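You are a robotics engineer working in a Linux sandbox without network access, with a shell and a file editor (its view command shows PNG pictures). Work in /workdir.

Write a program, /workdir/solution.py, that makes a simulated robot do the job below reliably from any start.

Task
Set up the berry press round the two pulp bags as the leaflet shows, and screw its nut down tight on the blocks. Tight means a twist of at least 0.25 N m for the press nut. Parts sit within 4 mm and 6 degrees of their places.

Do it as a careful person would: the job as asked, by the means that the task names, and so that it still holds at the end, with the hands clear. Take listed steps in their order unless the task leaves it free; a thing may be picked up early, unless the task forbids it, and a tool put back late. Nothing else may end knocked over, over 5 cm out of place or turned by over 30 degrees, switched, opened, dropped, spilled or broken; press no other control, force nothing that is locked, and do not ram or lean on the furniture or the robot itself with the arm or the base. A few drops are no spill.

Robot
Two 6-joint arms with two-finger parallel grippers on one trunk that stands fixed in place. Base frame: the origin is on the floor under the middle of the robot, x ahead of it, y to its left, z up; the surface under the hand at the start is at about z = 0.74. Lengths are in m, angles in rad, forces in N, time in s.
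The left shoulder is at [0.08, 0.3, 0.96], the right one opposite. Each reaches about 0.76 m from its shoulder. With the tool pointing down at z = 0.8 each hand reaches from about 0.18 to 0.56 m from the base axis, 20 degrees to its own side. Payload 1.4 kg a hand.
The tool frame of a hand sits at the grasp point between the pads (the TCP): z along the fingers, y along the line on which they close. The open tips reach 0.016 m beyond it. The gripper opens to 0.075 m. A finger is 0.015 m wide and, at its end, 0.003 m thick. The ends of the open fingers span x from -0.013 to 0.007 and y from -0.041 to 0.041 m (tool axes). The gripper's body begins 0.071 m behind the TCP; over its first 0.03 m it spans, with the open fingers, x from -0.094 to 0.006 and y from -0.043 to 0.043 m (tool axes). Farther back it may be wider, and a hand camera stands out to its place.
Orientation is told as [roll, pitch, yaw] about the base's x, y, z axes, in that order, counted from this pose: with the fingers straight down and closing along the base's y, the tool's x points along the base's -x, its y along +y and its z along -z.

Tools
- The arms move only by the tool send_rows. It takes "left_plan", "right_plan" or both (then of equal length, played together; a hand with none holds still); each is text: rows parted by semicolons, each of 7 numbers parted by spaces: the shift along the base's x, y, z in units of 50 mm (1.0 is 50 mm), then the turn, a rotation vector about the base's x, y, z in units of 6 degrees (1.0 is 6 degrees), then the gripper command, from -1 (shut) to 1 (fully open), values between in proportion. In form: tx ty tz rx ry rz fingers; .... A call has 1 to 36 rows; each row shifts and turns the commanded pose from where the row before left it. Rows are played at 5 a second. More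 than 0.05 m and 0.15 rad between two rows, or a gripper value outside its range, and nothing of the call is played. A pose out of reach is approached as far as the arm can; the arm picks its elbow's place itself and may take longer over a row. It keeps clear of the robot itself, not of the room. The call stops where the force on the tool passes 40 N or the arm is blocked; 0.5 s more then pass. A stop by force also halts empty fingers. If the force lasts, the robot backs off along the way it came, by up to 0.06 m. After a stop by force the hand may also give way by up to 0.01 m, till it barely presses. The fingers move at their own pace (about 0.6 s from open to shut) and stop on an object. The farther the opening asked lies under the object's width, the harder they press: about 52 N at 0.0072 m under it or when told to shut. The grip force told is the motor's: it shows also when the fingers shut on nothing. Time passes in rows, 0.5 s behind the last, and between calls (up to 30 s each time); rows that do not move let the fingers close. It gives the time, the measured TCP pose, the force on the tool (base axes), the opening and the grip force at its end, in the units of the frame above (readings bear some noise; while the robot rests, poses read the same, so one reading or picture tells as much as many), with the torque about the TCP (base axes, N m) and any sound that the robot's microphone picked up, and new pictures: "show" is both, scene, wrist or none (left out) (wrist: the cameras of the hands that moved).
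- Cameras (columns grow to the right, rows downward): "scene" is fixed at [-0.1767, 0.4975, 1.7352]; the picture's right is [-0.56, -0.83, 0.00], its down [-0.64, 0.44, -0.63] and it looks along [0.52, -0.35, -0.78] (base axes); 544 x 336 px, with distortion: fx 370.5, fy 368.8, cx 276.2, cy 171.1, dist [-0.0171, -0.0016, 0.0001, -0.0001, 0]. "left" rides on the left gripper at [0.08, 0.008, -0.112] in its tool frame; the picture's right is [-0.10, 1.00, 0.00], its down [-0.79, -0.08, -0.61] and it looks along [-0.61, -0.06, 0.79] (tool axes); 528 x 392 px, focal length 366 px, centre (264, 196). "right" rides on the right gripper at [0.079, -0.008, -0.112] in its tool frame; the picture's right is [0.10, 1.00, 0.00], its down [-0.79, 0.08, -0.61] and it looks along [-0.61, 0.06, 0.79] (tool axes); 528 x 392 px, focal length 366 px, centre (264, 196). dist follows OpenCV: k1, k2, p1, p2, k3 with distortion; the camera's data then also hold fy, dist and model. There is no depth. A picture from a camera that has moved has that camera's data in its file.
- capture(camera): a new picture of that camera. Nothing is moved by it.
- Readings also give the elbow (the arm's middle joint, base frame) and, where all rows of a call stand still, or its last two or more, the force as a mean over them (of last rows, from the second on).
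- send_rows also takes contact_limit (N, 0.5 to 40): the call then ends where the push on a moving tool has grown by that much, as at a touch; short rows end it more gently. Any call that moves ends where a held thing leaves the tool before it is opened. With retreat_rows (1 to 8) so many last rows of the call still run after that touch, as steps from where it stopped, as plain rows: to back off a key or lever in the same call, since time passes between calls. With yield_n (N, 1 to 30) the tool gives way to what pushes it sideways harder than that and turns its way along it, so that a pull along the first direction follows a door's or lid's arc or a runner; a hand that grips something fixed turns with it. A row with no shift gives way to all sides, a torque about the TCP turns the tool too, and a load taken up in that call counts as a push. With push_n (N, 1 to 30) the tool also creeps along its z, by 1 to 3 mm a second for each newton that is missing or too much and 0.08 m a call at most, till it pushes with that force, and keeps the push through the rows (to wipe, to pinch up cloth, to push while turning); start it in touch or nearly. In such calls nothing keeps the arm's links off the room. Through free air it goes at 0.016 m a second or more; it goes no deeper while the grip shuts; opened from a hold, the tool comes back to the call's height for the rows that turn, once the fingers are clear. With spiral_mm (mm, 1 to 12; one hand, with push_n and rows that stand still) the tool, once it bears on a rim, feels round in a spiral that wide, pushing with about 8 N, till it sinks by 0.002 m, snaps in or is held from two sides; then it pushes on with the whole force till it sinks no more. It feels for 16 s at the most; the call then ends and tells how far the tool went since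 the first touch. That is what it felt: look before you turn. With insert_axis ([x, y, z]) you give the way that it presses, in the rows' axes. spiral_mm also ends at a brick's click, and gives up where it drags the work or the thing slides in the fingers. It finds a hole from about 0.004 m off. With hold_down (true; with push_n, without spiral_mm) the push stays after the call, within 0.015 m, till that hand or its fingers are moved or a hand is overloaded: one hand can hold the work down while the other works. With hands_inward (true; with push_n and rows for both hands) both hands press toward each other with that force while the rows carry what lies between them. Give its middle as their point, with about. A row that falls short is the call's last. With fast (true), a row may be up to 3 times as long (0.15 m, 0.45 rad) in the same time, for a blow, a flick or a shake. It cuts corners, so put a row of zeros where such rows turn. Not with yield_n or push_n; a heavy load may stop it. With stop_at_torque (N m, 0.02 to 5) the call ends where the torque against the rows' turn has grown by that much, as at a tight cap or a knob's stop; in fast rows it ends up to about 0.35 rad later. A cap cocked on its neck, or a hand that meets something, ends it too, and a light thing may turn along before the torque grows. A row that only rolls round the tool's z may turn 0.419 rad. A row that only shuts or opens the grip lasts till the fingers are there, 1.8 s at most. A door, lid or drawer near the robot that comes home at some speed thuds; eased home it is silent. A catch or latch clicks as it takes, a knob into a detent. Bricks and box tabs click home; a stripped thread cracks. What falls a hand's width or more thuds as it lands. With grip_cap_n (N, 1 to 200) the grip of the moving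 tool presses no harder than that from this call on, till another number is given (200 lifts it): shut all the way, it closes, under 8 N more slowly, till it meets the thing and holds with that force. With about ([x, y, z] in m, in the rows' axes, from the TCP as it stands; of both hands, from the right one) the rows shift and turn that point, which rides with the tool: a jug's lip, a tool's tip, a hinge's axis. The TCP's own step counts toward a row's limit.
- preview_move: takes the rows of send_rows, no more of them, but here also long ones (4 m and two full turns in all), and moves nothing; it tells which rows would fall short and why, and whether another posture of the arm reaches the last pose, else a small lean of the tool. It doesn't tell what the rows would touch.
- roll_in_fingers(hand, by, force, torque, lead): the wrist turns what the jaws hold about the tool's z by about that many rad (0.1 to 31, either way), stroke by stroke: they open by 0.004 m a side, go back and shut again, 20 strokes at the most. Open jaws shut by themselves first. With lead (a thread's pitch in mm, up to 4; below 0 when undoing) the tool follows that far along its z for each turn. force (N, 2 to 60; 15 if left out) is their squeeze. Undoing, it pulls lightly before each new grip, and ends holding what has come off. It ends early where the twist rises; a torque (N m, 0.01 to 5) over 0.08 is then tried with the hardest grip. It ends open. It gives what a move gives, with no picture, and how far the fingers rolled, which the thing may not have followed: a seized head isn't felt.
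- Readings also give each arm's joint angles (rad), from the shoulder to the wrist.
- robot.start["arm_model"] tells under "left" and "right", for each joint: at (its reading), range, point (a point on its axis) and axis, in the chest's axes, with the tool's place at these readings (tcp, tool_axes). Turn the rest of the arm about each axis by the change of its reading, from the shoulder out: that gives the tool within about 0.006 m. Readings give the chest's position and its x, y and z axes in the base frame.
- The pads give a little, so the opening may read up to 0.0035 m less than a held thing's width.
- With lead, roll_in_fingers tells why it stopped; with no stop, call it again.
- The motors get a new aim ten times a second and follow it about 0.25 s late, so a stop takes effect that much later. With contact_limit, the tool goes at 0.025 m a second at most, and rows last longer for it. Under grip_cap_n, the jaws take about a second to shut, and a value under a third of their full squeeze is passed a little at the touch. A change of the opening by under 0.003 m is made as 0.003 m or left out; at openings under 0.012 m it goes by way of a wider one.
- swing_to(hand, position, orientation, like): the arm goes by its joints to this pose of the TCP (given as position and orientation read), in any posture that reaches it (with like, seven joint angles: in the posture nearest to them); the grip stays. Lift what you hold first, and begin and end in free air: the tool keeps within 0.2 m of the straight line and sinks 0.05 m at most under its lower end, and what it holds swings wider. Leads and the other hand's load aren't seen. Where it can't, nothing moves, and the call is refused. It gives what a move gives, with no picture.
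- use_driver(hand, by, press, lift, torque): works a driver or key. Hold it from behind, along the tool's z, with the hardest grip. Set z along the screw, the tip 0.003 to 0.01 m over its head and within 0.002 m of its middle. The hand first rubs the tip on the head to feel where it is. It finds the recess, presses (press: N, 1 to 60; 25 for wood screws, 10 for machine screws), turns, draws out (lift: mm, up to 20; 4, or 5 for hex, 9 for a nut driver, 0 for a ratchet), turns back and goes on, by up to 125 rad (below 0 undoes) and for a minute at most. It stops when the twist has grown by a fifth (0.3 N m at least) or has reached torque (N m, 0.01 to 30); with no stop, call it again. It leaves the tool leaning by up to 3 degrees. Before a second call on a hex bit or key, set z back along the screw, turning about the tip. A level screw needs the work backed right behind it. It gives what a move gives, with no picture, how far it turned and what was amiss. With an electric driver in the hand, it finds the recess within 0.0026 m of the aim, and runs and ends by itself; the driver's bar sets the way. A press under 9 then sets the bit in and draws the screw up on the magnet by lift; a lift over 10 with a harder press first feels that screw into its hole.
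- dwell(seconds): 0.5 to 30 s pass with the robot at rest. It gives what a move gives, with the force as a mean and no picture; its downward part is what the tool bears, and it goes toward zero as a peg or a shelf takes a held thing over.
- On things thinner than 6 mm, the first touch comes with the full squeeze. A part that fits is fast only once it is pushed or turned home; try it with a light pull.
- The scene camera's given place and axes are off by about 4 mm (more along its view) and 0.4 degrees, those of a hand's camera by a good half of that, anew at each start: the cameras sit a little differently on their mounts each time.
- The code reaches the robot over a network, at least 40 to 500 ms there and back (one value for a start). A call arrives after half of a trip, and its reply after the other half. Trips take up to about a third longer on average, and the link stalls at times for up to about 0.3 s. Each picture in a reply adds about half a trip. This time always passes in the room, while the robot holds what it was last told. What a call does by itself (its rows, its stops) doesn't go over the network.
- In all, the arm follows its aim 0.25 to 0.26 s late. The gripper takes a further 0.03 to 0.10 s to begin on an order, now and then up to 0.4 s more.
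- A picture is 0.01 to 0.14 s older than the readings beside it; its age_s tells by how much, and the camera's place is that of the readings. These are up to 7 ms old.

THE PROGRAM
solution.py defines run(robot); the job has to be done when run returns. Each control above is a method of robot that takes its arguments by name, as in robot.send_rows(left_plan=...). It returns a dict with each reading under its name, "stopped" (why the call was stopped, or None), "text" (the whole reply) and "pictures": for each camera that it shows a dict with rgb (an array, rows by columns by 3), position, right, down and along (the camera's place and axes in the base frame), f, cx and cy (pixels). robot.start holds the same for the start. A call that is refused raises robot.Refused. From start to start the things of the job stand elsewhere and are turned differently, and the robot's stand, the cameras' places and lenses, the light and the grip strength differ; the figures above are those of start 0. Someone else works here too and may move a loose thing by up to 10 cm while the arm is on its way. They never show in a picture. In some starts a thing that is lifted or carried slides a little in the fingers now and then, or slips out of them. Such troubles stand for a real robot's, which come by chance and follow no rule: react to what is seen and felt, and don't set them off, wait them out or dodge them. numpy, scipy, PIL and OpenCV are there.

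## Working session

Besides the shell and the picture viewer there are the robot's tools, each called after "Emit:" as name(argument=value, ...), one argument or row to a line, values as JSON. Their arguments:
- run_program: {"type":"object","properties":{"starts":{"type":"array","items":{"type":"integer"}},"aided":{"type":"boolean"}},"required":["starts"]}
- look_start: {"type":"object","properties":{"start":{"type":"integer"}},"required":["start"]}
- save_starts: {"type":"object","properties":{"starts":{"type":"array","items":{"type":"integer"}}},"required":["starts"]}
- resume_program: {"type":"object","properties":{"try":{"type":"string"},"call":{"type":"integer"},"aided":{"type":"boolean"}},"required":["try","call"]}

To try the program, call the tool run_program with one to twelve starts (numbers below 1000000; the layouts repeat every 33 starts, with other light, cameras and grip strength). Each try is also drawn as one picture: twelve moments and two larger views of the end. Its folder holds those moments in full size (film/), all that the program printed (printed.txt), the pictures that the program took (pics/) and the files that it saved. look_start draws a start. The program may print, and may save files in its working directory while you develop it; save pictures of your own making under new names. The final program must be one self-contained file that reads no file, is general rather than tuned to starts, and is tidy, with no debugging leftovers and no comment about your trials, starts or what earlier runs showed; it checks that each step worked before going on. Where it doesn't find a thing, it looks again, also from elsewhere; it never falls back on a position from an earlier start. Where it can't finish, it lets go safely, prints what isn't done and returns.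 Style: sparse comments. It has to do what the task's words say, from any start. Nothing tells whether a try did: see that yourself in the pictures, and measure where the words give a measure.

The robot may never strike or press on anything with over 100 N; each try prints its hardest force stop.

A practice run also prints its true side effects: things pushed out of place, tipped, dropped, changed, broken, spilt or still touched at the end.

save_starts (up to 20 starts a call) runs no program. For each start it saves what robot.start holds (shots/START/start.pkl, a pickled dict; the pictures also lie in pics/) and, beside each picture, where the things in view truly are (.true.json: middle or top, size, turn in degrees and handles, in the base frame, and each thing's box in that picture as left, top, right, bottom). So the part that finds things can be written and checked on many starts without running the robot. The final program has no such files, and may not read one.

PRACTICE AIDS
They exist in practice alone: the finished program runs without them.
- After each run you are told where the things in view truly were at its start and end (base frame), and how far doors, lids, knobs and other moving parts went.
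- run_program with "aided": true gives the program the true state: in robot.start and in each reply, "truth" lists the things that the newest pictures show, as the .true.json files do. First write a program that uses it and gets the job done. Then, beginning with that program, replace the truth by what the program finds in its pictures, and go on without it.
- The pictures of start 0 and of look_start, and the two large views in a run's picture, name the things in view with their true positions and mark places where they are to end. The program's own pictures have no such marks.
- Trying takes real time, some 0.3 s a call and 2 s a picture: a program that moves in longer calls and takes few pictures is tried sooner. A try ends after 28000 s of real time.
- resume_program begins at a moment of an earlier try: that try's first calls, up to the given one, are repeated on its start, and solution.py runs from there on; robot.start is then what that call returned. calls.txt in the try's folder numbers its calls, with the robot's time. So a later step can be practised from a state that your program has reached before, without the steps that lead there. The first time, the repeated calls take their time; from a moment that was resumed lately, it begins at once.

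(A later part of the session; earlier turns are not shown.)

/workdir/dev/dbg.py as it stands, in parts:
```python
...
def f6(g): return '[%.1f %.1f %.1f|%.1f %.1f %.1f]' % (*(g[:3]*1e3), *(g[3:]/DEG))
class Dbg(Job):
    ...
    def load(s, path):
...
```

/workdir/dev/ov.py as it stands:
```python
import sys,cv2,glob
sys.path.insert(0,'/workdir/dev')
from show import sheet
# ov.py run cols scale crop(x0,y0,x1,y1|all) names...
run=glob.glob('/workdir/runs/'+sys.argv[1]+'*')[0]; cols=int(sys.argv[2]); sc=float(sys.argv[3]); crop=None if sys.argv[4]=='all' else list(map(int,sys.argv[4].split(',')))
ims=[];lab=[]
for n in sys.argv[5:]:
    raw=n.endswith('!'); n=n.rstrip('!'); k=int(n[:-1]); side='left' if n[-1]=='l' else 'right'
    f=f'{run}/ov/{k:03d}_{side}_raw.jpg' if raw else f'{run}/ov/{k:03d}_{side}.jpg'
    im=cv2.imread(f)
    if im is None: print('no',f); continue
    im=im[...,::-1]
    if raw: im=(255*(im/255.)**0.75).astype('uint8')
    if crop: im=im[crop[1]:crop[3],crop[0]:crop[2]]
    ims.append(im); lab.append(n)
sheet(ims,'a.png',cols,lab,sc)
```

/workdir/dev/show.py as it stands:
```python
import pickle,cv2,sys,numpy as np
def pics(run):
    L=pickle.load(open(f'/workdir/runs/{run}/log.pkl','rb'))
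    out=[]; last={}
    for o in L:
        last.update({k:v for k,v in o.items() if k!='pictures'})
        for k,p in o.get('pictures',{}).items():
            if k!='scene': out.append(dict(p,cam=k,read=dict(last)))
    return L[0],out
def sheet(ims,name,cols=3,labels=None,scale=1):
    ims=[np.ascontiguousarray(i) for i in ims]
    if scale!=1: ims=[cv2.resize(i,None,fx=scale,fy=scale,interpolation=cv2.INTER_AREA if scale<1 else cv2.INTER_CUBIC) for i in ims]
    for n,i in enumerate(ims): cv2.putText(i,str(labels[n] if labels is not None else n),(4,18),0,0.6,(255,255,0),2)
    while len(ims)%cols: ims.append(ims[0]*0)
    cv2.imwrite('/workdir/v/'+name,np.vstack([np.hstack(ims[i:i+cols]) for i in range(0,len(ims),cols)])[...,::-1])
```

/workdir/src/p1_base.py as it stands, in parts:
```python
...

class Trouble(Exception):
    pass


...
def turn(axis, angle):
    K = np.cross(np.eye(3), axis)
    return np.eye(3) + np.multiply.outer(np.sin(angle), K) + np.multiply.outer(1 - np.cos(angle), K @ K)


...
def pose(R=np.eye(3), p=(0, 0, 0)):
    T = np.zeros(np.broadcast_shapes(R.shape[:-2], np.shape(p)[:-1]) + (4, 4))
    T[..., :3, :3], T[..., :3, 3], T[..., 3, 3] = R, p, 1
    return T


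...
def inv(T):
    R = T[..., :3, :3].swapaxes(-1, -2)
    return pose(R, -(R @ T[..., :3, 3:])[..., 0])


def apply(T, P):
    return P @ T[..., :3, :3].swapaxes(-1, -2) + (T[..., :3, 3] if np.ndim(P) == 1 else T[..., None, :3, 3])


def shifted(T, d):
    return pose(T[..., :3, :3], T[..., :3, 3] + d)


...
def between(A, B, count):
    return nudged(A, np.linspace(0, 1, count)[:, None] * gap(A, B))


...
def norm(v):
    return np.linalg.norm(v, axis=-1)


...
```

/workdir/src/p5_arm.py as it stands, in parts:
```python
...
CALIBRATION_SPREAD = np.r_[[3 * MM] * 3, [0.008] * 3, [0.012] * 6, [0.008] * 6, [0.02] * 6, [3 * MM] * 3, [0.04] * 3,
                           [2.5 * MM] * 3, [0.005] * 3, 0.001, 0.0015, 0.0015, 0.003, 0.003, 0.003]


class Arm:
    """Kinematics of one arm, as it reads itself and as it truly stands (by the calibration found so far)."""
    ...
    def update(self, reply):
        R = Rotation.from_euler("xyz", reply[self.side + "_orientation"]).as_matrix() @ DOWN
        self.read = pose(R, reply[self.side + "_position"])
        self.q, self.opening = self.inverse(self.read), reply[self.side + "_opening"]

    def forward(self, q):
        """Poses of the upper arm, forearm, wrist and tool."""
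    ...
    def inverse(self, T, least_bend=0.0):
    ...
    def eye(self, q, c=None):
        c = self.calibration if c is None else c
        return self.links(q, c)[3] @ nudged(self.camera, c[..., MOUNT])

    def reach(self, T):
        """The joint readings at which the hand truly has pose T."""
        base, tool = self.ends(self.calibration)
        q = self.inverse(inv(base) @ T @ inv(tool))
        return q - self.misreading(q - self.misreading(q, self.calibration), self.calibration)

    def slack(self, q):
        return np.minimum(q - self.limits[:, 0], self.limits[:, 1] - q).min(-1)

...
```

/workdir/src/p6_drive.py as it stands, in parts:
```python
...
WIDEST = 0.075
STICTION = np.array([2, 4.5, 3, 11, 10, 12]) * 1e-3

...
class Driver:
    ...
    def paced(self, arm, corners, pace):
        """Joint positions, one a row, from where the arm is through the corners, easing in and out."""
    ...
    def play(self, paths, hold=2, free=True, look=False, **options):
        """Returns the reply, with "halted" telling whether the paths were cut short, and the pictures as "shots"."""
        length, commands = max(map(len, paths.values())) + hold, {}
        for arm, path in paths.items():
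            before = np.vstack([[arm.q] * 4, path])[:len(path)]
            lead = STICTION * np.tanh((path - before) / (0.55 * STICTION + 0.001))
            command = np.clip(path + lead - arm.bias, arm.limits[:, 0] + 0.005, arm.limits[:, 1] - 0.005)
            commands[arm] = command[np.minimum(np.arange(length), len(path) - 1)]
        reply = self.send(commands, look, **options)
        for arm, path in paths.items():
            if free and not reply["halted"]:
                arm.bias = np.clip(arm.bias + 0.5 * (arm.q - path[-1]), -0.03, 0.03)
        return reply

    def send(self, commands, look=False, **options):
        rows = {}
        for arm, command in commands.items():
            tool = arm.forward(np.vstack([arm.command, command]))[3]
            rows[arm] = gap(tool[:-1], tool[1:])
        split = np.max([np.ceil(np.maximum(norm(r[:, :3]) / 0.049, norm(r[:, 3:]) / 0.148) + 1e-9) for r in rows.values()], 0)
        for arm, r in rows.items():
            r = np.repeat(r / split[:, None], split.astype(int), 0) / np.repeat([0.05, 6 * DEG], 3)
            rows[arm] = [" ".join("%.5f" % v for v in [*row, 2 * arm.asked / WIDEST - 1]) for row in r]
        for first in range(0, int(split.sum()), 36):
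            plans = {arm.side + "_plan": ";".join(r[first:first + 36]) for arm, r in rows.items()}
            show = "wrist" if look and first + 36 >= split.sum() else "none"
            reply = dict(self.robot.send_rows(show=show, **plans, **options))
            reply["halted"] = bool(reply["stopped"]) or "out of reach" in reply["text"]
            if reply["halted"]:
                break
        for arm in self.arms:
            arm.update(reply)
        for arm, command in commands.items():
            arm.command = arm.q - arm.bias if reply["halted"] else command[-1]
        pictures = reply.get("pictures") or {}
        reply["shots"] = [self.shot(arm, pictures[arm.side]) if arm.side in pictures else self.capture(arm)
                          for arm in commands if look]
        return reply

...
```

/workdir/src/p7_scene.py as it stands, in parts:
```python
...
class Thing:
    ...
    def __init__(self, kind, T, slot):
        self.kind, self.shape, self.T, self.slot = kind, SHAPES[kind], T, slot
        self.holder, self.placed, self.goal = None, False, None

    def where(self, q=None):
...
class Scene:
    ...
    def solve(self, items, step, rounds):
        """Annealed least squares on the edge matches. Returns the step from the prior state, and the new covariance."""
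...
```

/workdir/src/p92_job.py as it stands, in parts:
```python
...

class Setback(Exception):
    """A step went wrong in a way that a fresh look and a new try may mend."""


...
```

```bash
cd /workdir; cat runs/014_start3/solution.py | sed -n '5,60p'
cat > solution.py <<'EOF'
import sys
exec(open('/workdir/dev/dbg.py').read())
def run(robot):
    j = Dbg(robot); d = j.driver; arm = j.arms[0]
    def play(path, mode, pace, hold=3):
        before = np.vstack([[arm.q] * 4, path])[:len(path)]
        step = path - before
        if mode.startswith('dls'):
            T = arm.forward(np.vstack([path[-1], path[-1] + np.eye(6) * 1e-5]))[3]; J = (gap(T[0], T[1:]) * 1e5 * (1, 1, 1, .15, .15, .15)).T
            step = step @ np.linalg.solve(J.T @ J + 0.08 ** 2 * np.eye(6), J.T @ J).T
        lead = STICTION * np.tanh(step / (0.4 * STICTION + 0.001)) * (0.7, 0.7, 0.5, 0.8, 0.8, 0.8)
        cmd = path + lead - arm.bias
        d.send({arm: np.vstack([cmd] + [cmd[-1:]] * (hold + 3 * mode.endswith('long')))})
        arm.bias = arm.bias + (0.3 if mode.endswith('low') else 0.5) * (arm.q - path[-1])
    for bend in (0.33, 0.6):
      for mode in ('soft', 'softlow', 'dls', 'softlong'):
        rng = np.random.default_rng(1); E = []; arm.bias *= 0
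        for k in range(8):
            R = turn(UP, rng.uniform(-.5, .2)) @ turn(Y, -(50 + rng.uniform(-5, 5)) * DEG) @ turn(UP, rng.uniform(-1, 1)) @ DOWN
            S = pose(R, np.c_[np.arange(0.5, 0.8, 0.001), np.full(301, rng.uniform(0.12, 0.3))[:len(np.arange(0.5, 0.8, 0.001))], np.full(301, 0.89)[:len(np.arange(0.5, 0.8, 0.001))]])
            b = np.minimum(arm.inverse(S)[:, 2], arm.inverse(shifted(S, LIFT))[:, 2]) - arm.straight; T = S[np.abs(b - bend).argmin()]
            play(d.paced(arm, [arm.inverse(shifted(T, (-0.15, 0, 0.06)))], 0.04), mode, 0.03, 0)
            play(d.paced(arm, [arm.inverse(shifted(T, LIFT))], 0.03), mode, 0.03); e = [gap(arm.read, shifted(T, LIFT))]
            for pace in (0.01, 0.005, 0.005, 0.005):
                play(d.paced(arm, arm.inverse(between(arm.read, T, 5))[1:], pace), mode, pace); e.append(gap(arm.read, T))
            E.append(e)
        E = np.array(E) * 1e3
        print(bend, mode, 'xy rms', np.sqrt((norm(E[..., :2]) ** 2).mean(0)).round(1), 'z rms', np.sqrt((E[..., 2] ** 2).mean(0)).round(1), 'max', norm(E[..., :3]).max(0).round(1))
EOF
```

```text
def run(robot):
    if 'arm_model' not in robot.start:
        print('no model', robot.start.keys())
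    st = pickle.load(open('/workdir/shots/3/start.pkl', 'rb'))
    now = robot.start
    robot.start = st
    j = Dbg(robot); j.load('/workdir/runs/013_start3/block.pkl')
    try:
        sc = j.scene; nut = sc.of('nut')[0]
        sites = [Site(lambda yaw=yaw: sc.things[0].T @ flat(0, 0, 0.190, yaw), [0.026 * UP, 0.009 * UP], 1) for yaw in np.arange(0, 360, 15) * DEG]
        for _ in range(3):
            arm, thing, grip, site = j.planner.choose([nut], sites)
            j.pick(arm, thing, grip)
            if site.side: break
            j.put(arm, site)
        helper = j.other(arm)
        target = lambda shift=0: shifted(site.where(), shift) @ inv(thing.T)
        j.see(j.travel(arm, arm.reach(target(site.entry[0])), True))
        w = j.watch(helper, thing, arm.bodies(arm.reach(target()), arm.opening))
        j.see(j.slide(arm, target(site.entry[1]), look=True) + [j.driver.capture(helper)]); j.settle(arm, target(site.entry[1]))
        j.see([j.driver.capture(arm), j.driver.capture(helper)]); j.log('truth', tr(j), f6(gap(site.where(), nut.where())))
        for dz in (0, -4, -8, -12):
            j.see(j.slide(arm, target(dz * MM * UP), 0.004, look=True, free=False) + [j.driver.capture(helper)]); j.log('truth', dz, tr(j), f6(gap(site.where(), nut.where())))
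        j.slide(arm, arm.hand(), 0.004, free=False)
        j.let_go(arm)
        j.see(j.slide(arm, shifted(arm.hand(), 0.035 * UP), look=True) + [j.driver.capture(helper)]); j.log('truth', tr(j), f6(gap(site.where(), nut.where())))
        j.save('nut')
    except Exception as e:
        j.log(traceback.format_exc()[-600:]); print(repr(e))
```

Emit:
run_program(
  starts=[3],
)

```text
start 3: the program ran to its end; ended at 961 s after 384 calls; force stops 0; side effects: none; picture: runs/019_start3/film.png
truly, at the start (base frame, m): pulp bag middle [0.709, -0.105, 0.771], turned 137.0 degrees; basket half middle [0.591, -0.345, 0.787], turned -117.0 degrees; brass staple middle [0.303, -0.173, 0.766], turned -78.0 degrees; half-round board middle [0.329, 0.176, 0.758], turned -129.0 degrees; press block middle [0.404, -0.387, 0.753], turned 172.0 degrees; pulp bag middle [0.547, 0.191, 0.771], turned 180.0 degrees; basket half middle [0.487, 0.36, 0.787], turned 45.0 degrees; brass staple middle [0.289, -0.108, 0.766], turned -78.0 degrees; half-round board middle [0.312, 0.396, 0.758], turned 43.0 degrees; press block middle [0.481, -0.135, 0.753], turned 57.0 degrees; press nut middle [0.331, 0.002, 0.758], turned 0.0 degrees; staple holder middle [0.296, -0.141, 0.754], turned -78.0 degrees; leaflet middle [0.763, 0.254, 0.873], turned -80.0 degrees
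truly, at the end (base frame, m): pulp bag middle [0.709, -0.105, 0.771], turned 137.0 degrees; basket half middle [0.591, -0.345, 0.787], turned -117.0 degrees; brass staple middle [0.303, -0.173, 0.766], turned -78.0 degrees; half-round board middle [0.329, 0.176, 0.758], turned -129.0 degrees; press block middle [0.404, -0.387, 0.753], turned 172.0 degrees; pulp bag middle [0.547, 0.191, 0.771], turned 180.0 degrees; basket half middle [0.487, 0.36, 0.787], turned 45.0 degrees; brass staple middle [0.289, -0.108, 0.766], turned -78.0 degrees; half-round board middle [0.312, 0.396, 0.758], turned 43.0 degrees; press block middle [0.481, -0.135, 0.753], turned 57.0 degrees; press nut middle [0.331, 0.002, 0.758], turned 0.0 degrees; leaflet middle [0.781, 0.259, 0.873], turned -83.0 degrees; staple holder middle [0.296, -0.141, 0.754], turned -78.0 degrees
0.33 soft xy rms [1.5 2.5 1.  1.1 1.2] z rms [3.3 4.5 1.1 1.2 1.3] max [ 5.3 12.7  2.5  2.6  2.3]
0.33 softlow xy rms [1.8 0.7 1.  1.3 1.5] z rms [2.7 3.1 1.3 2.1 2.7] max [4.7 4.7 2.7 3.9 5.6]
0.33 dls xy rms [6.  1.6 1.3 1.1 1. ] z rms [7.6 1.3 2.1 1.2 1.2] max [11.6  2.8  3.9  2.9  2.4]
0.33 softlong xy rms [2.3 1.4 1.3 1.1 0.8] z rms [3.5 2.  1.1 1.3 1.1] max [6.1 3.9 2.7 3.1 2.5]
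0.6 soft xy rms [1.5 0.9 1.1 1.  1. ] z rms [2.1 1.5 0.7 1.7 1.1] max [3.2 2.7 2.  3.1 2.8]
0.6 softlow xy rms [1.5 0.9 1.2 0.9 1.2] z rms [1.3 1.2 1.4 1.  2. ] max [2.9 2.4 3.5 2.  4.3]
0.6 dls xy rms [5.5 1.7 1.2 1.2 0.9] z rms [6.  0.6 0.6 1.8 0.9] max [9.2 2.4 1.9 3.7 2.2]
0.6 softlong xy rms [1.5 1.  1.1 0.9 1.4] z rms [2.  1.1 1.4 1.5 2.4] max [3.7 2.1 2.7 3.  3.7]
```

```bash
cd /workdir; grep -h "step" runs/016_start3/log.txt | cut -c1-175 | awk 'NR%2==1'; grep -h truth runs/014_start3/log.txt | tail -2; grep -hv "  move\|  see\|SAVED" runs/015_start3/log.txt | cut -c1-170 | tail -15; sed -n '5,40p' runs/015_start3/solution.py
```

```text
c301 14s step 0 az -165 r 43.6 z 16.7 Ft 5.7 [ 5. -5.  1.] lag [-0. -6.  2.  5.  6.  6.] [([0.49, 0.03, 0.927], -8.0, 0)] None []
c305 23s step 2 az 170 r 41.9 z 17.7 Ft 4.5 [ 5. -5.  0.] lag [ 0. -7.  3. 12. -2. 10.] [([0.49, 0.03, 0.927], -26.0, 0)] None []
c309 34s step 4 az 157 r 41.3 z 17.9 Ft 4.1 [ 3. -6.  1.] lag [  5.  -5.  -1.  17. -19.  21.] [([0.49, 0.03, 0.927], -35.0, 0)] None []
c313 44s step 6 az 152 r 40.9 z 18.1 Ft 4.3 [-3. -3. -2.] lag [  6.  -3.  -3.  18. -31.  28.] [([0.49, 0.03, 0.927], -39.0, 0)] None []
c317 54s step 8 az 149 r 41.0 z 18.2 Ft 5.9 [ 3. -9. -1.] lag [  8.  -8.   5.  14. -44.  32.] [([0.49, 0.03, 0.927], -41.0, 0)] None []
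c321 65s step 10 az 144 r 41.1 z 18.2 Ft 9.3 [-8. -6. -4.] lag [ 12.  -3.  -4.  17. -76.  45.] [([0.49, 0.03, 0.927], -44.0, 0)] None []
c325 75s step 12 az 141 r 40.9 z 18.3 Ft 13.3 [-12.  -8.  -2.] lag [  17.   -3.   -1.    1. -110.   59.] [([0.49, 0.03, 0.927], -46.0, 0)] None []
c329 86s step 14 az 138 r 40.8 z 18.3 Ft 16.0 [-14.  -9.  -0.] lag [  20.   -2.    2.  -17. -143.   72.] [([0.49, 0.03, 0.927], -47.0, 0)] None []
c333 96s step 16 az 136 r 41.1 z 18.5 Ft 19.1 [-16. -11.   0.] lag [  23.    3.   -3.  -28. -170.   83.] [([0.49, 0.03, 0.927], -49.0, 0)] None []
c337 105s step 18 az 134 r 41.2 z 18.1 Ft 21.3 [-19. -11.   4.] lag [  26.    4.   -2.  -49. -199.   96.] [([0.49, 0.03, 0.927], -50.0, 0)] None []
c341 116s step 20 az 132 r 41.2 z 18.1 Ft 24.2 [-21. -13.   3.] lag [  30.    8.   -6.  -67. -223.  108.] [([0.49, 0.03, 0.927], -51.0, 0)] None []
c345 128s step 22 az 130 r 41.4 z 17.8 Ft 25.6 [-22. -14.   7.] lag [  30.    7.   -2.  -96. -254.  117.] [([0.49, 0.03, 0.927], -52.0, 0)] None []
c233 124s truth -12 [([0.49, 0.03, 0.938], -30.0, 0)] [-0.4 0.4 -9.7|-0.1 -0.1 -0.2]
c237 139s truth [([0.49, 0.03, 0.938], -30.0, 0)] [-0.4 0.5 -9.5|0.2 -0.2 -0.2]
c267 126s truth [([0.49, 0.03, 0.933], -1.0, 0), 0.865, 0.896, 0.865, 0.896] est z 175.0 yaw -2
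c270 140s stroke 6 from 210 [-1.3 1.5 -1.4|0.4 0.4 0.0] [-8.  5. -1.] None []
c272 145s truth [([0.49, 0.03, 0.932], -180.0, 0), 0.865, 0.896, 0.865, 0.896] est z 174.1 yaw -0
c275 160s stroke 7 from 212 [-2.2 1.4 -0.6|0.4 0.4 0.1] [-8.  4. -2.] None []
c277 164s truth [([0.49, 0.03, 0.931], 1.0, 0), 0.865, 0.896, 0.865, 0.896] est z 173.1 yaw 0
c280 178s stroke 8 from 213 [-1.4 1.6 -0.5|0.1 0.5 0.1] [-8.  5. -1.] None []
c282 182s truth [([0.49, 0.03, 0.93], -179.0, 0), 0.865, 0.896, 0.865, 0.896] est z 172.1 yaw -0
c285 197s stroke 9 from 212 [-1.4 1.2 -0.4|0.1 0.5 0.2] [-7.  4. -1.] None []
c287 202s truth [([0.49, 0.03, 0.929], 0.0, 0), 0.865, 0.896, 0.865, 0.896] est z 171.1 yaw -1
c290 217s stroke 10 from 211 [-1.8 0.6 0.1|-0.0 0.4 0.1] [-5.  4. -1.] None []
c292 222s truth [([0.49, 0.03, 0.928], 179.0, 0), 0.865, 0.896, 0.865, 0.896] est z 170.1 yaw -2
c295 237s stroke 11 from 211 [-1.9 0.8 -1.0|0.5 0.2 0.0] [-7.  4. -1.] None []
c297 242s truth [([0.49, 0.03, 0.927], 0.0, 0), 0.865, 0.896, 0.865, 0.896] est z 169.2 yaw -1
c300 258s stroke 12 from 212 [-61.4 4.4 -10.0|0.1 14.8 -2.6] [-30.  14.  23.] None []
c302 264s truth [([0.49, 0.03, 0.927], -49.0, 0), 0.865, 0.896, 0.865, 0.896] est z 168.9 yaw 130
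def run(robot):
    robot.start = pickle.load(open('/workdir/shots/3/start.pkl', 'rb'))
    j = Dbg(robot); j.load('/workdir/runs/014_start3/nut.pkl')
    try:
        sc = j.scene; nut = sc.of('nut')[0]; j.focus = nut; arm, helper = j.arms; arm.asked = 0
        for stroke in range(14):
            c = nut.T[:3, 3]; h = math.atan2(*(c - arm.foot)[1::-1])
            a0 = h + 35 * DEG + (yaw_of(nut.T) - h - 35 * DEG - 20 * DEG) % math.pi + 20 * DEG
            az = np.linspace(a0 + 28 * DEG, h + 45 * DEG, 16)
            pts = c + np.c_[0.044 * np.cos(az), 0.044 * np.sin(az), np.linspace(0.017, 0.016, 16)]
            R = turn(UP, h) @ turn(Y, -44 * DEG) @ DOWN
            T = pose(R, pts - R @ TIP); q = arm.reach(T)
            j.travel(arm, arm.reach(shifted(T[0], 0.028 * UP))); j.slide(arm, T[0])
            j.driver.play({arm: j.driver.paced(arm, q, 0.008)}, 2, free=False)
            o = j.tap.last; e = gap(T[-1], arm.hand()); k = rotvec(nut.T[:3, :3])
            j.log('stroke', stroke, 'from %.0f' % ((a0 - h) / DEG), f6(e), np.round(o['left_contact_force']), o['stopped'], [l for l in o['text'].split('\n') if 'sound' in l or 'microphone' in l])
            tip = apply(arm.hand(), TIP) - c; ya = math.atan2(tip[1], tip[0]) - 13 * DEG
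            sc.put(nut, flat(c[0], c[1], c[2] - 0.002, ya), spread((1, 1, 2), (0.5, 0.5, 12)))
            j.see(j.slide(arm, shifted(arm.hand(), 0.028 * UP), look=True) + [j.driver.capture(helper)])
            j.log('truth', tr(j), 'est z %.1f yaw %.0f' % ((nut.T[2, 3] - sc.things[0].T[2, 3]) * 1e3, yaw_of(nut.T) / DEG))
            j.save('s%d' % stroke)
            if norm(e[:3]) > 0.012: break
    except Exception as e:
        j.log(traceback.format_exc()[-600:]); print(repr(e))
```

```bash
cd /workdir; ls runs/016_start3/ov | head -5; python dev/ov.py 016 3 1.0 all $(ls runs/016_start3/ov | grep -v raw | sed 's/_right.jpg/r!/;s/_left.jpg/l!/;s/^0*//' | awk 'NR==4||NR==12||NR==23')
```

```text
301_right.jpg
301_right_raw.jpg
303_right.jpg
303_right_raw.jpg
305_right.jpg
```

View /workdir/v/a.png

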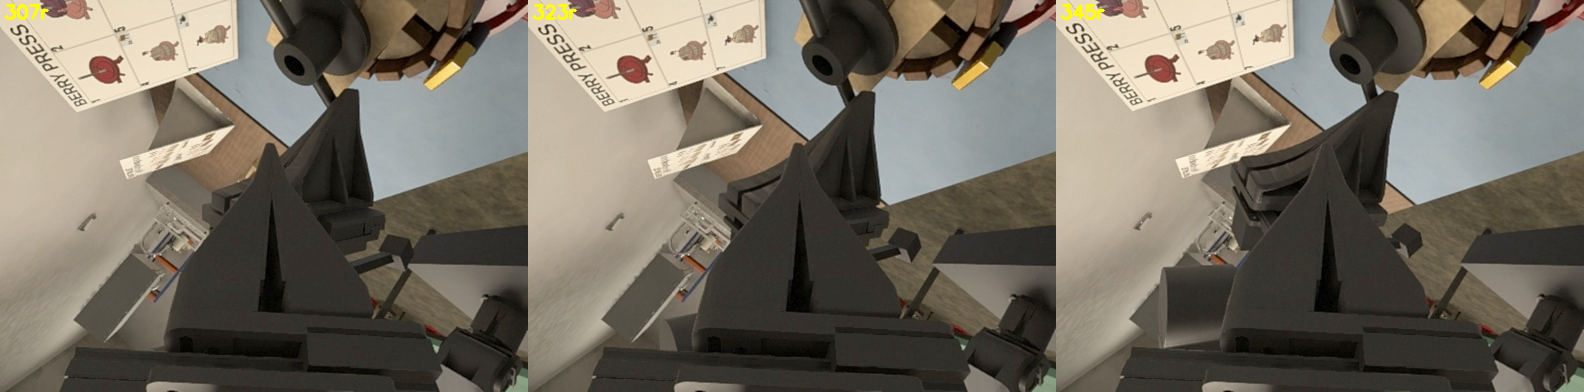

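```bash
cd /workdir/dev; cat > t6.py <<'EOF'
from lib import *
st=pickle.load(open('/workdir/shots/3/start.pkl','rb')); arm=Arm(st,'left'); print(arm.wrist, arm.lengths, arm.straight, arm.limits.T)
M=pickle.load(open('/workdir/runs/016_start3/mot.pkl','rb'))
for m in M[2::3]:
    q=m['q']; T=arm.forward(np.vstack([q,q+np.eye(6)*1e-5]))[3]; P=apply(T,np.array([0.002,0,0.004])); J=((P[1:]-P[0])*1e5).T
    lag=m['cmd'][-1]-q; F=np.array(m['F'])
    w=1/np.array([0.16,0.36,0.24,0.11,0.1,0.12]); tau=lag*[80,80,80,10,10,10]
    est=np.linalg.lstsq(J.T*w[:,None],tau*w,rcond=None)[0]
    print(m['n'],'tau(lag)',tau.round(2),'J^T F',(-J.T@F).round(2),'F',F,'est',-est.round(1), 'res', (tau-J.T@est).round(2))
print(J.round(3))
EOF
python t6.py; grep -n "" ../runs/016_start3/calls.txt | tail -4 | cut -c1-600
```

```text
[-0.044 -0.    -0.166] (np.float64(0.020000249998437525), np.float64(0.26399662876635377), np.float64(0.252236278120337), np.float64(0.07404285769534268)) 0.24029862736980578 [[-2.583 -1.536  0.39  -1.536  0.25  -2.059]
 [ 3.019  2.059  3.054  1.536  2.892  2.059]]
300 tau(lag) [-0.   -0.51  0.14  0.05  0.06  0.06] J^T F [ 0.44  0.62  2.34  1.63 -0.16  0.07] F [ 5.3 -4.9  0.8] est [ 0.8 -0.5 -0.8] res [ 0.03 -0.17  0.17 -0.05  0.05  0.06]
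306 tau(lag) [ 0.16 -0.31 -0.21  0.2  -0.11  0.16] J^T F [ 0.9   0.66  2.2   1.48 -0.33  0.1 ] F [ 4.3 -5.1  1. ] est [ 0.9 -1.2 -1.2] res [-0.06  0.17 -0.18  0.05 -0.03  0.14]
312 tau(lag) [ 0.5  -0.23 -0.25  0.18 -0.31  0.28] J^T F [ 2.13 -1.51 -1.65 -0.74 -0.76  0.2 ] F [-3.6 -3.2 -3.3] est [ 0.3 -1.8 -1. ] res [-0.13  0.17 -0.22  0.06 -0.09  0.22]
318 tau(lag) [ 0.79 -0.47  0.    0.17 -0.6   0.38] J^T F [ 3.06 -0.47  0.33  0.43 -1.08  0.3 ] F [-0.8 -7.3 -1.3] est [-0.1 -2.7 -0.8] res [-0.27 -0.14 -0.03  0.02 -0.23  0.28]
324 tau(lag) [ 1.33 -0.21 -0.08  0.01 -1.1   0.59] J^T F [ 5.57 -1.12 -2.45 -1.51 -2.03  0.54] F [-10.5  -7.8  -2.1] est [-2.2 -3.2  0.5] res [-0.47 -0.39 -0.1   0.06 -0.43  0.41]
330 tau(lag) [ 1.69  0.15 -0.28 -0.2  -1.58  0.78] J^T F [ 7.8  -0.47 -2.66 -1.93 -2.89  0.77] F [-14.8 -10.9  -0.4] est [-4.5 -3.3  2.1] res [-0.67 -0.67 -0.26  0.13 -0.63  0.52]
336 tau(lag) [ 2.09  0.32 -0.19 -0.49 -1.99  0.96] J^T F [ 9.18  1.5  -2.11 -2.29 -3.61  0.97] F [-19.2 -11.8   4.4] est [-6.7 -3.3  3.8] res [-0.77 -1.19 -0.16  0.13 -0.74  0.62]
342 tau(lag) [ 2.46  0.74 -0.57 -0.79 -2.36  1.14] J^T F [10.25  1.92 -2.59 -2.91 -4.08  1.09] F [-22.5 -12.6   5.6] est [-8.9 -3.1  5.3] res [-0.85 -1.33 -0.39  0.21 -0.83  0.73]
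348 tau(lag) [ 0.16 -0.54 -0.25  0.13 -0.01  0.04] J^T F [ 0.27 -1.49 -1.19 -0.33  0.11 -0.03] F [-0.3 -0.5 -3.4] est [ 0.8 -0.9 -1.3] res [-0.04  0.01 -0.07  0.02 -0.03  0.05]
[[ 0.232 -0.001 -0.231 -0.2   -0.094  0.025]
 [ 0.401  0.     0.089  0.077 -0.129  0.035]
 [ 0.    -0.437 -0.342 -0.092  0.06  -0.016]]
351:351 922.2 s capture
352:352 924.3 s send_rows
353:353 924.5 s capture
354:354 927.9 s send_rows
```

```bash
cd /workdir; python - <<'EOF'
import re
def sub(path, a, b, n=1):
    s = open(path).read(); assert s.count(a) >= 1, (path, a); open(path, 'w').write(s.replace(a, b) if n == 0 else s.replace(a, b, n))

sub('src/p1_base.py', '''class Trouble(Exception):
    pass
''', '''class Setback(Exception):
    """A step went wrong in a way that a fresh look and a new try may mend."""
''')

sub('src/p5_arm.py', '''        q = self.inverse(inv(base) @ T @ inv(tool))
''', '''        q = self.inverse(inv(base) @ T @ inv(tool), 0.1)
''')
sub('src/p5_arm.py', '''    def slack(self, q):''', '''    def sag(self, q):
        """How far the joints give way under the load."""
        if not self.load:
            return 0.0
        tool = self.forward(q[:, None] + np.vstack([np.zeros(6), np.eye(6) * 1e-5]))[3]
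        height = apply(tool, apply(self.load.T, self.load.shape.centre))[..., 2]
        return WEIGHT[self.load.kind] * (height[:, :1] - height[:, 1:]) * 1e5 / STIFFNESS

    def slack(self, q):''')
sub('src/p5_arm.py', '''0.003, 0.003, 0.003]
''', '''0.003, 0.003, 0.003]
STIFFNESS = np.array([330, 250, 250, 16.5, 16.5, 10])
WEIGHT = dict(bag=2.8, half=1.4, staple=0.4, board=0.5, block=0.4, nut=2.0)
''')

sub('src/p6_drive.py', '''STICTION = np.array([2, 4.5, 3, 11, 10, 12]) * 1e-3''', '''STICTION = np.array([1.4, 3.2, 1.5, 8.8, 8, 9.6]) * 1e-3''')
sub('src/p6_drive.py', '''            lead = STICTION * np.tanh((path - before) / (0.55 * STICTION + 0.001))
            command = np.clip(path + lead - arm.bias, arm.limits[:, 0] + 0.005, arm.limits[:, 1] - 0.005)''',
'''            lead = STICTION * np.tanh((path - before) / (0.55 * STICTION + 0.001)) - arm.bias - arm.sag(path)
            command = np.clip(path + lead, arm.limits[:, 0] + 0.005, arm.limits[:, 1] - 0.005)''')
sub('src/p6_drive.py', '''            reply = dict(self.robot.send_rows(show=show, **plans, **options))
''', '''            try:
                reply = dict(self.robot.send_rows(show=show, **plans, **options))
            except self.robot.Refused as refusal:
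                raise Setback(f"a move was refused: {refusal}")
''')
sub('src/p6_drive.py', '''arm.command = arm.q - arm.bias if reply["halted"] else command[-1]''', '''arm.command = arm.q if reply["halted"] else command[-1]''')

sub('src/p7_scene.py', '''        self.holder, self.placed, self.goal = None, False, None
''', '''        self.holder, self.side, self.tries = None, None, 0
''')
EOF
grep -n "halted" -B2 -A3 src/p6_drive.py | sed -n 1,5p; python - <<'EOF'
import pickle
st=pickle.load(open('/workdir/shots/3/start.pkl','rb')); print(st['text'][:1500])
EOF
cat runs/013_start31/log.txt | head -3; grep -c . runs/013_start31/calls.txt; head -20 runs/013_start31/calls.txt
```

```text
47-
48-    def play(self, paths, hold=2, free=True, look=False, **options):
49:        """Returns the reply, with "halted" telling whether the paths were cut short, and the pictures as "shots"."""
50-        length, commands = max(map(len, paths.values())) + hold, {}
51-        for arm, path in paths.items():
clock: 0.0
left_position: [0.4003, 0.3015, 0.8859]
left_orientation: [0.009, -0.009, -0.012]
left_contact_force: [-0.5, -0.7, 0.5]
left_wrist_torque: [0.03, -0.02, -0.02]
left_opening: 0.075
left_grip_force: 0.1
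left_joint angles: [0.002, 0.471, 0.0, 1.616, 1.045, 1.58, -0.01]
left_elbow: [0.1999, 0.2999, 1.1951]
right_position: [0.4003, -0.2996, 0.8848]
right_orientation: [0.005, -0.009, 0.011]
right_contact_force: [0.3, -0.4, -1.0]
right_wrist_torque: [-0.03, -0.02, 0.01]
right_opening: 0.075
right_grip_force: 0.1
right_joint angles: [0.0, 0.471, 0.0, 1.62, 1.042, 1.566, -0.01]
right_elbow: [0.2, -0.2998, 1.195]
chest position: [0.0001, -0.0001, 0.96]
chest axes: [[1.0, 0.0, 0.0], [0.0, 1.0, 0.0], [0.0, 0.0, 1.0]]
c7 47s   move l 1 [-0.1 -0.3 0.4|0.0 0.3 -0.3] F [ 0. -1. -2.] op 0.0
c8 51s   move r 1 [-0.7 -0.1 0.0|0.2 0.3 0.2] F [-1.  1. -1.] op 0.0
c14 78s SURVEY [ 0.538 -0.07   0.739] [ 0.275 -0.67   0.98   0.535]
191
1 2.9 s send_rows
2 7.5 s send_rows
3 10.9 s send_rows
4 14.7 s send_rows
5 19.3 s send_rows
6 25.0 s send_rows
7 46.7 s send_rows
8 52.8 s send_rows
9 54.7 s send_rows
10 59.9 s send_rows
11 62.9 s send_rows
12 66.7 s send_rows
13 70.9 s send_rows
14 76.7 s send_rows
15 90.2 s send_rows
16 95.5 s send_rows
17 97.6 s send_rows
18 100.5 s send_rows
19 102.6 s send_rows
20 104.3 s send_rows
```

```bash
cd /workdir; cat > solution.py <<'EOF'
import sys
exec(open('/workdir/dev/dbg.py').read())
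def run(robot):
    j = Dbg(robot); d = j.driver; arm = j.arms[0]; arm.asked = 0
    def show(tag, o):
        print(tag, f6(gap(arm.forward(arm.command)[3], arm.read)), np.round(arm.read[:3,3], 3), np.round(o['left_contact_force']), o['halted'], o['stopped'], [l for l in o['text'].split('\n') if not l.startswith(('left', 'right', 'chest', 'clock'))])
    go = lambda p, pace=0.02, **k: d.play({arm: d.paced(arm, arm.inverse(between(arm.read, pose(DOWN, p), 5))[1:], pace)}, 3, free=False, **k)
    show('a', go((0.30, 0.27, 0.80)))
    show('b', go((0.30, 0.27, 0.66), 0.01))
    show('c', go((0.30, 0.27, 0.84)))
    show('b', go((0.30, 0.27, 0.72), 0.005, contact_limit=8))
    show('c', go((0.30, 0.27, 0.92)))
    o = dict(robot.send_rows(left_plan=';'.join(['0.9 0 0.3 0 0 0 -1'] * 8))); arm.update(o); arm.command = arm.q; o['halted'] = None; show('far', o)
    show('c', go((0.30, 0.27, 0.92)))
    show('self', go((0.39, -0.29, 0.92)))
    show('c', go((0.30, 0.27, 0.92)))
EOF
```

```text
(no output)
```

Emit:
run_program(
  starts=[3],
)

```text
start 3: the program ran to its end; ended at 40 s after 9 calls; force stops 1, the hardest at 40 N; side effects: none; picture: runs/020_start3/film.png
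truly, at the start (base frame, m): pulp bag middle [0.709, -0.105, 0.771], turned 137.0 degrees; basket half middle [0.591, -0.345, 0.787], turned -117.0 degrees; brass staple middle [0.303, -0.173, 0.766], turned -78.0 degrees; half-round board middle [0.329, 0.176, 0.758], turned -129.0 degrees; press block middle [0.404, -0.387, 0.753], turned 172.0 degrees; pulp bag middle [0.547, 0.191, 0.771], turned 180.0 degrees; basket half middle [0.487, 0.36, 0.787], turned 45.0 degrees; brass staple middle [0.289, -0.108, 0.766], turned -78.0 degrees; half-round board middle [0.312, 0.396, 0.758], turned 43.0 degrees; press block middle [0.481, -0.135, 0.753], turned 57.0 degrees; press nut middle [0.331, 0.002, 0.758], turned 0.0 degrees; staple holder middle [0.296, -0.141, 0.754], turned -78.0 degrees; leaflet middle [0.763, 0.254, 0.873], turned -80.0 degrees
truly, at the end (base frame, m): pulp bag middle [0.709, -0.105, 0.771], turned 137.0 degrees; basket half middle [0.591, -0.345, 0.787], turned -117.0 degrees; brass staple middle [0.303, -0.173, 0.766], turned -78.0 degrees; half-round board middle [0.329, 0.176, 0.758], turned -129.0 degrees; press block middle [0.404, -0.387, 0.753], turned 172.0 degrees; pulp bag middle [0.547, 0.191, 0.771], turned 180.0 degrees; basket half middle [0.487, 0.36, 0.787], turned 45.0 degrees; brass staple middle [0.289, -0.108, 0.766], turned -78.0 degrees; half-round board middle [0.312, 0.396, 0.758], turned 43.0 degrees; press block middle [0.481, -0.135, 0.753], turned 57.0 degrees; staple holder middle [0.296, -0.141, 0.754], turned -78.0 degrees
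a [-0.5 1.3 -0.4|0.6 0.5 -0.5] [0.301 0.27  0.8  ] [ 3.  0. -2.] False None []
b [0.0 0.0 0.0|-0.0 -0.0 0.0] [0.299 0.272 0.756] [-1.  1.  2.] True stopped in row 9 (left hand): the force on the tool passed its limit at 40 N (the readings are from after the stop); the commanded pose is now the measured one ['stops so far: 1, the hardest at 40 N', 'stopped in row 9 (left hand): the force on the tool passed its limit at 40 N (the readings are from after the stop); the commanded pose is now the measured one']
c [-0.0 -0.0 -1.5|0.2 0.1 -0.0] [0.299 0.269 0.84 ] [-1. -0. -3.] False None ['stops so far: 1, the hardest at 40 N']
b [-0.0 0.0 -0.0|0.0 -0.0 -0.0] [0.299 0.27  0.756] [ 3. -1.  1.] True stopped in row 23 (left hand): the force on the tool changed by as much as was asked; the commanded pose now lies on the row's line, as far along as the tool got ['stops so far: 1, the hardest at 40 N', "stopped in row 23 (left hand): the force on the tool changed by as much as was asked; the commanded pose now lies on the row's line, as far along as the tool got"]
c [1.5 -2.2 -1.7|-0.3 -0.5 -0.4] [0.3   0.268 0.92 ] [ 1.  1. -3.] False None ['stops so far: 1, the hardest at 40 N']
far [0.0 0.0 -0.0|0.0 0.0 0.0] [0.459 0.268 0.973] [-8. -0. -4.] None None ['stops so far: 1, the hardest at 40 N']
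c [-5.5 2.5 -1.1|0.0 1.9 -0.7] [0.296 0.272 0.919] [ 4. -0.  1.] False None ['stops so far: 1, the hardest at 40 N']
self [-5.7 0.6 1.2|-0.2 1.5 -0.8] [ 0.282 -0.128  0.829] [ 1. -1.  1.] False None ['stops so far: 1, the hardest at 40 N']
c [-3.5 1.1 -1.3|0.4 1.2 0.2] [0.294 0.271 0.92 ] [ 3. -1.  1.] False None ['stops so far: 1, the hardest at 40 N']
```

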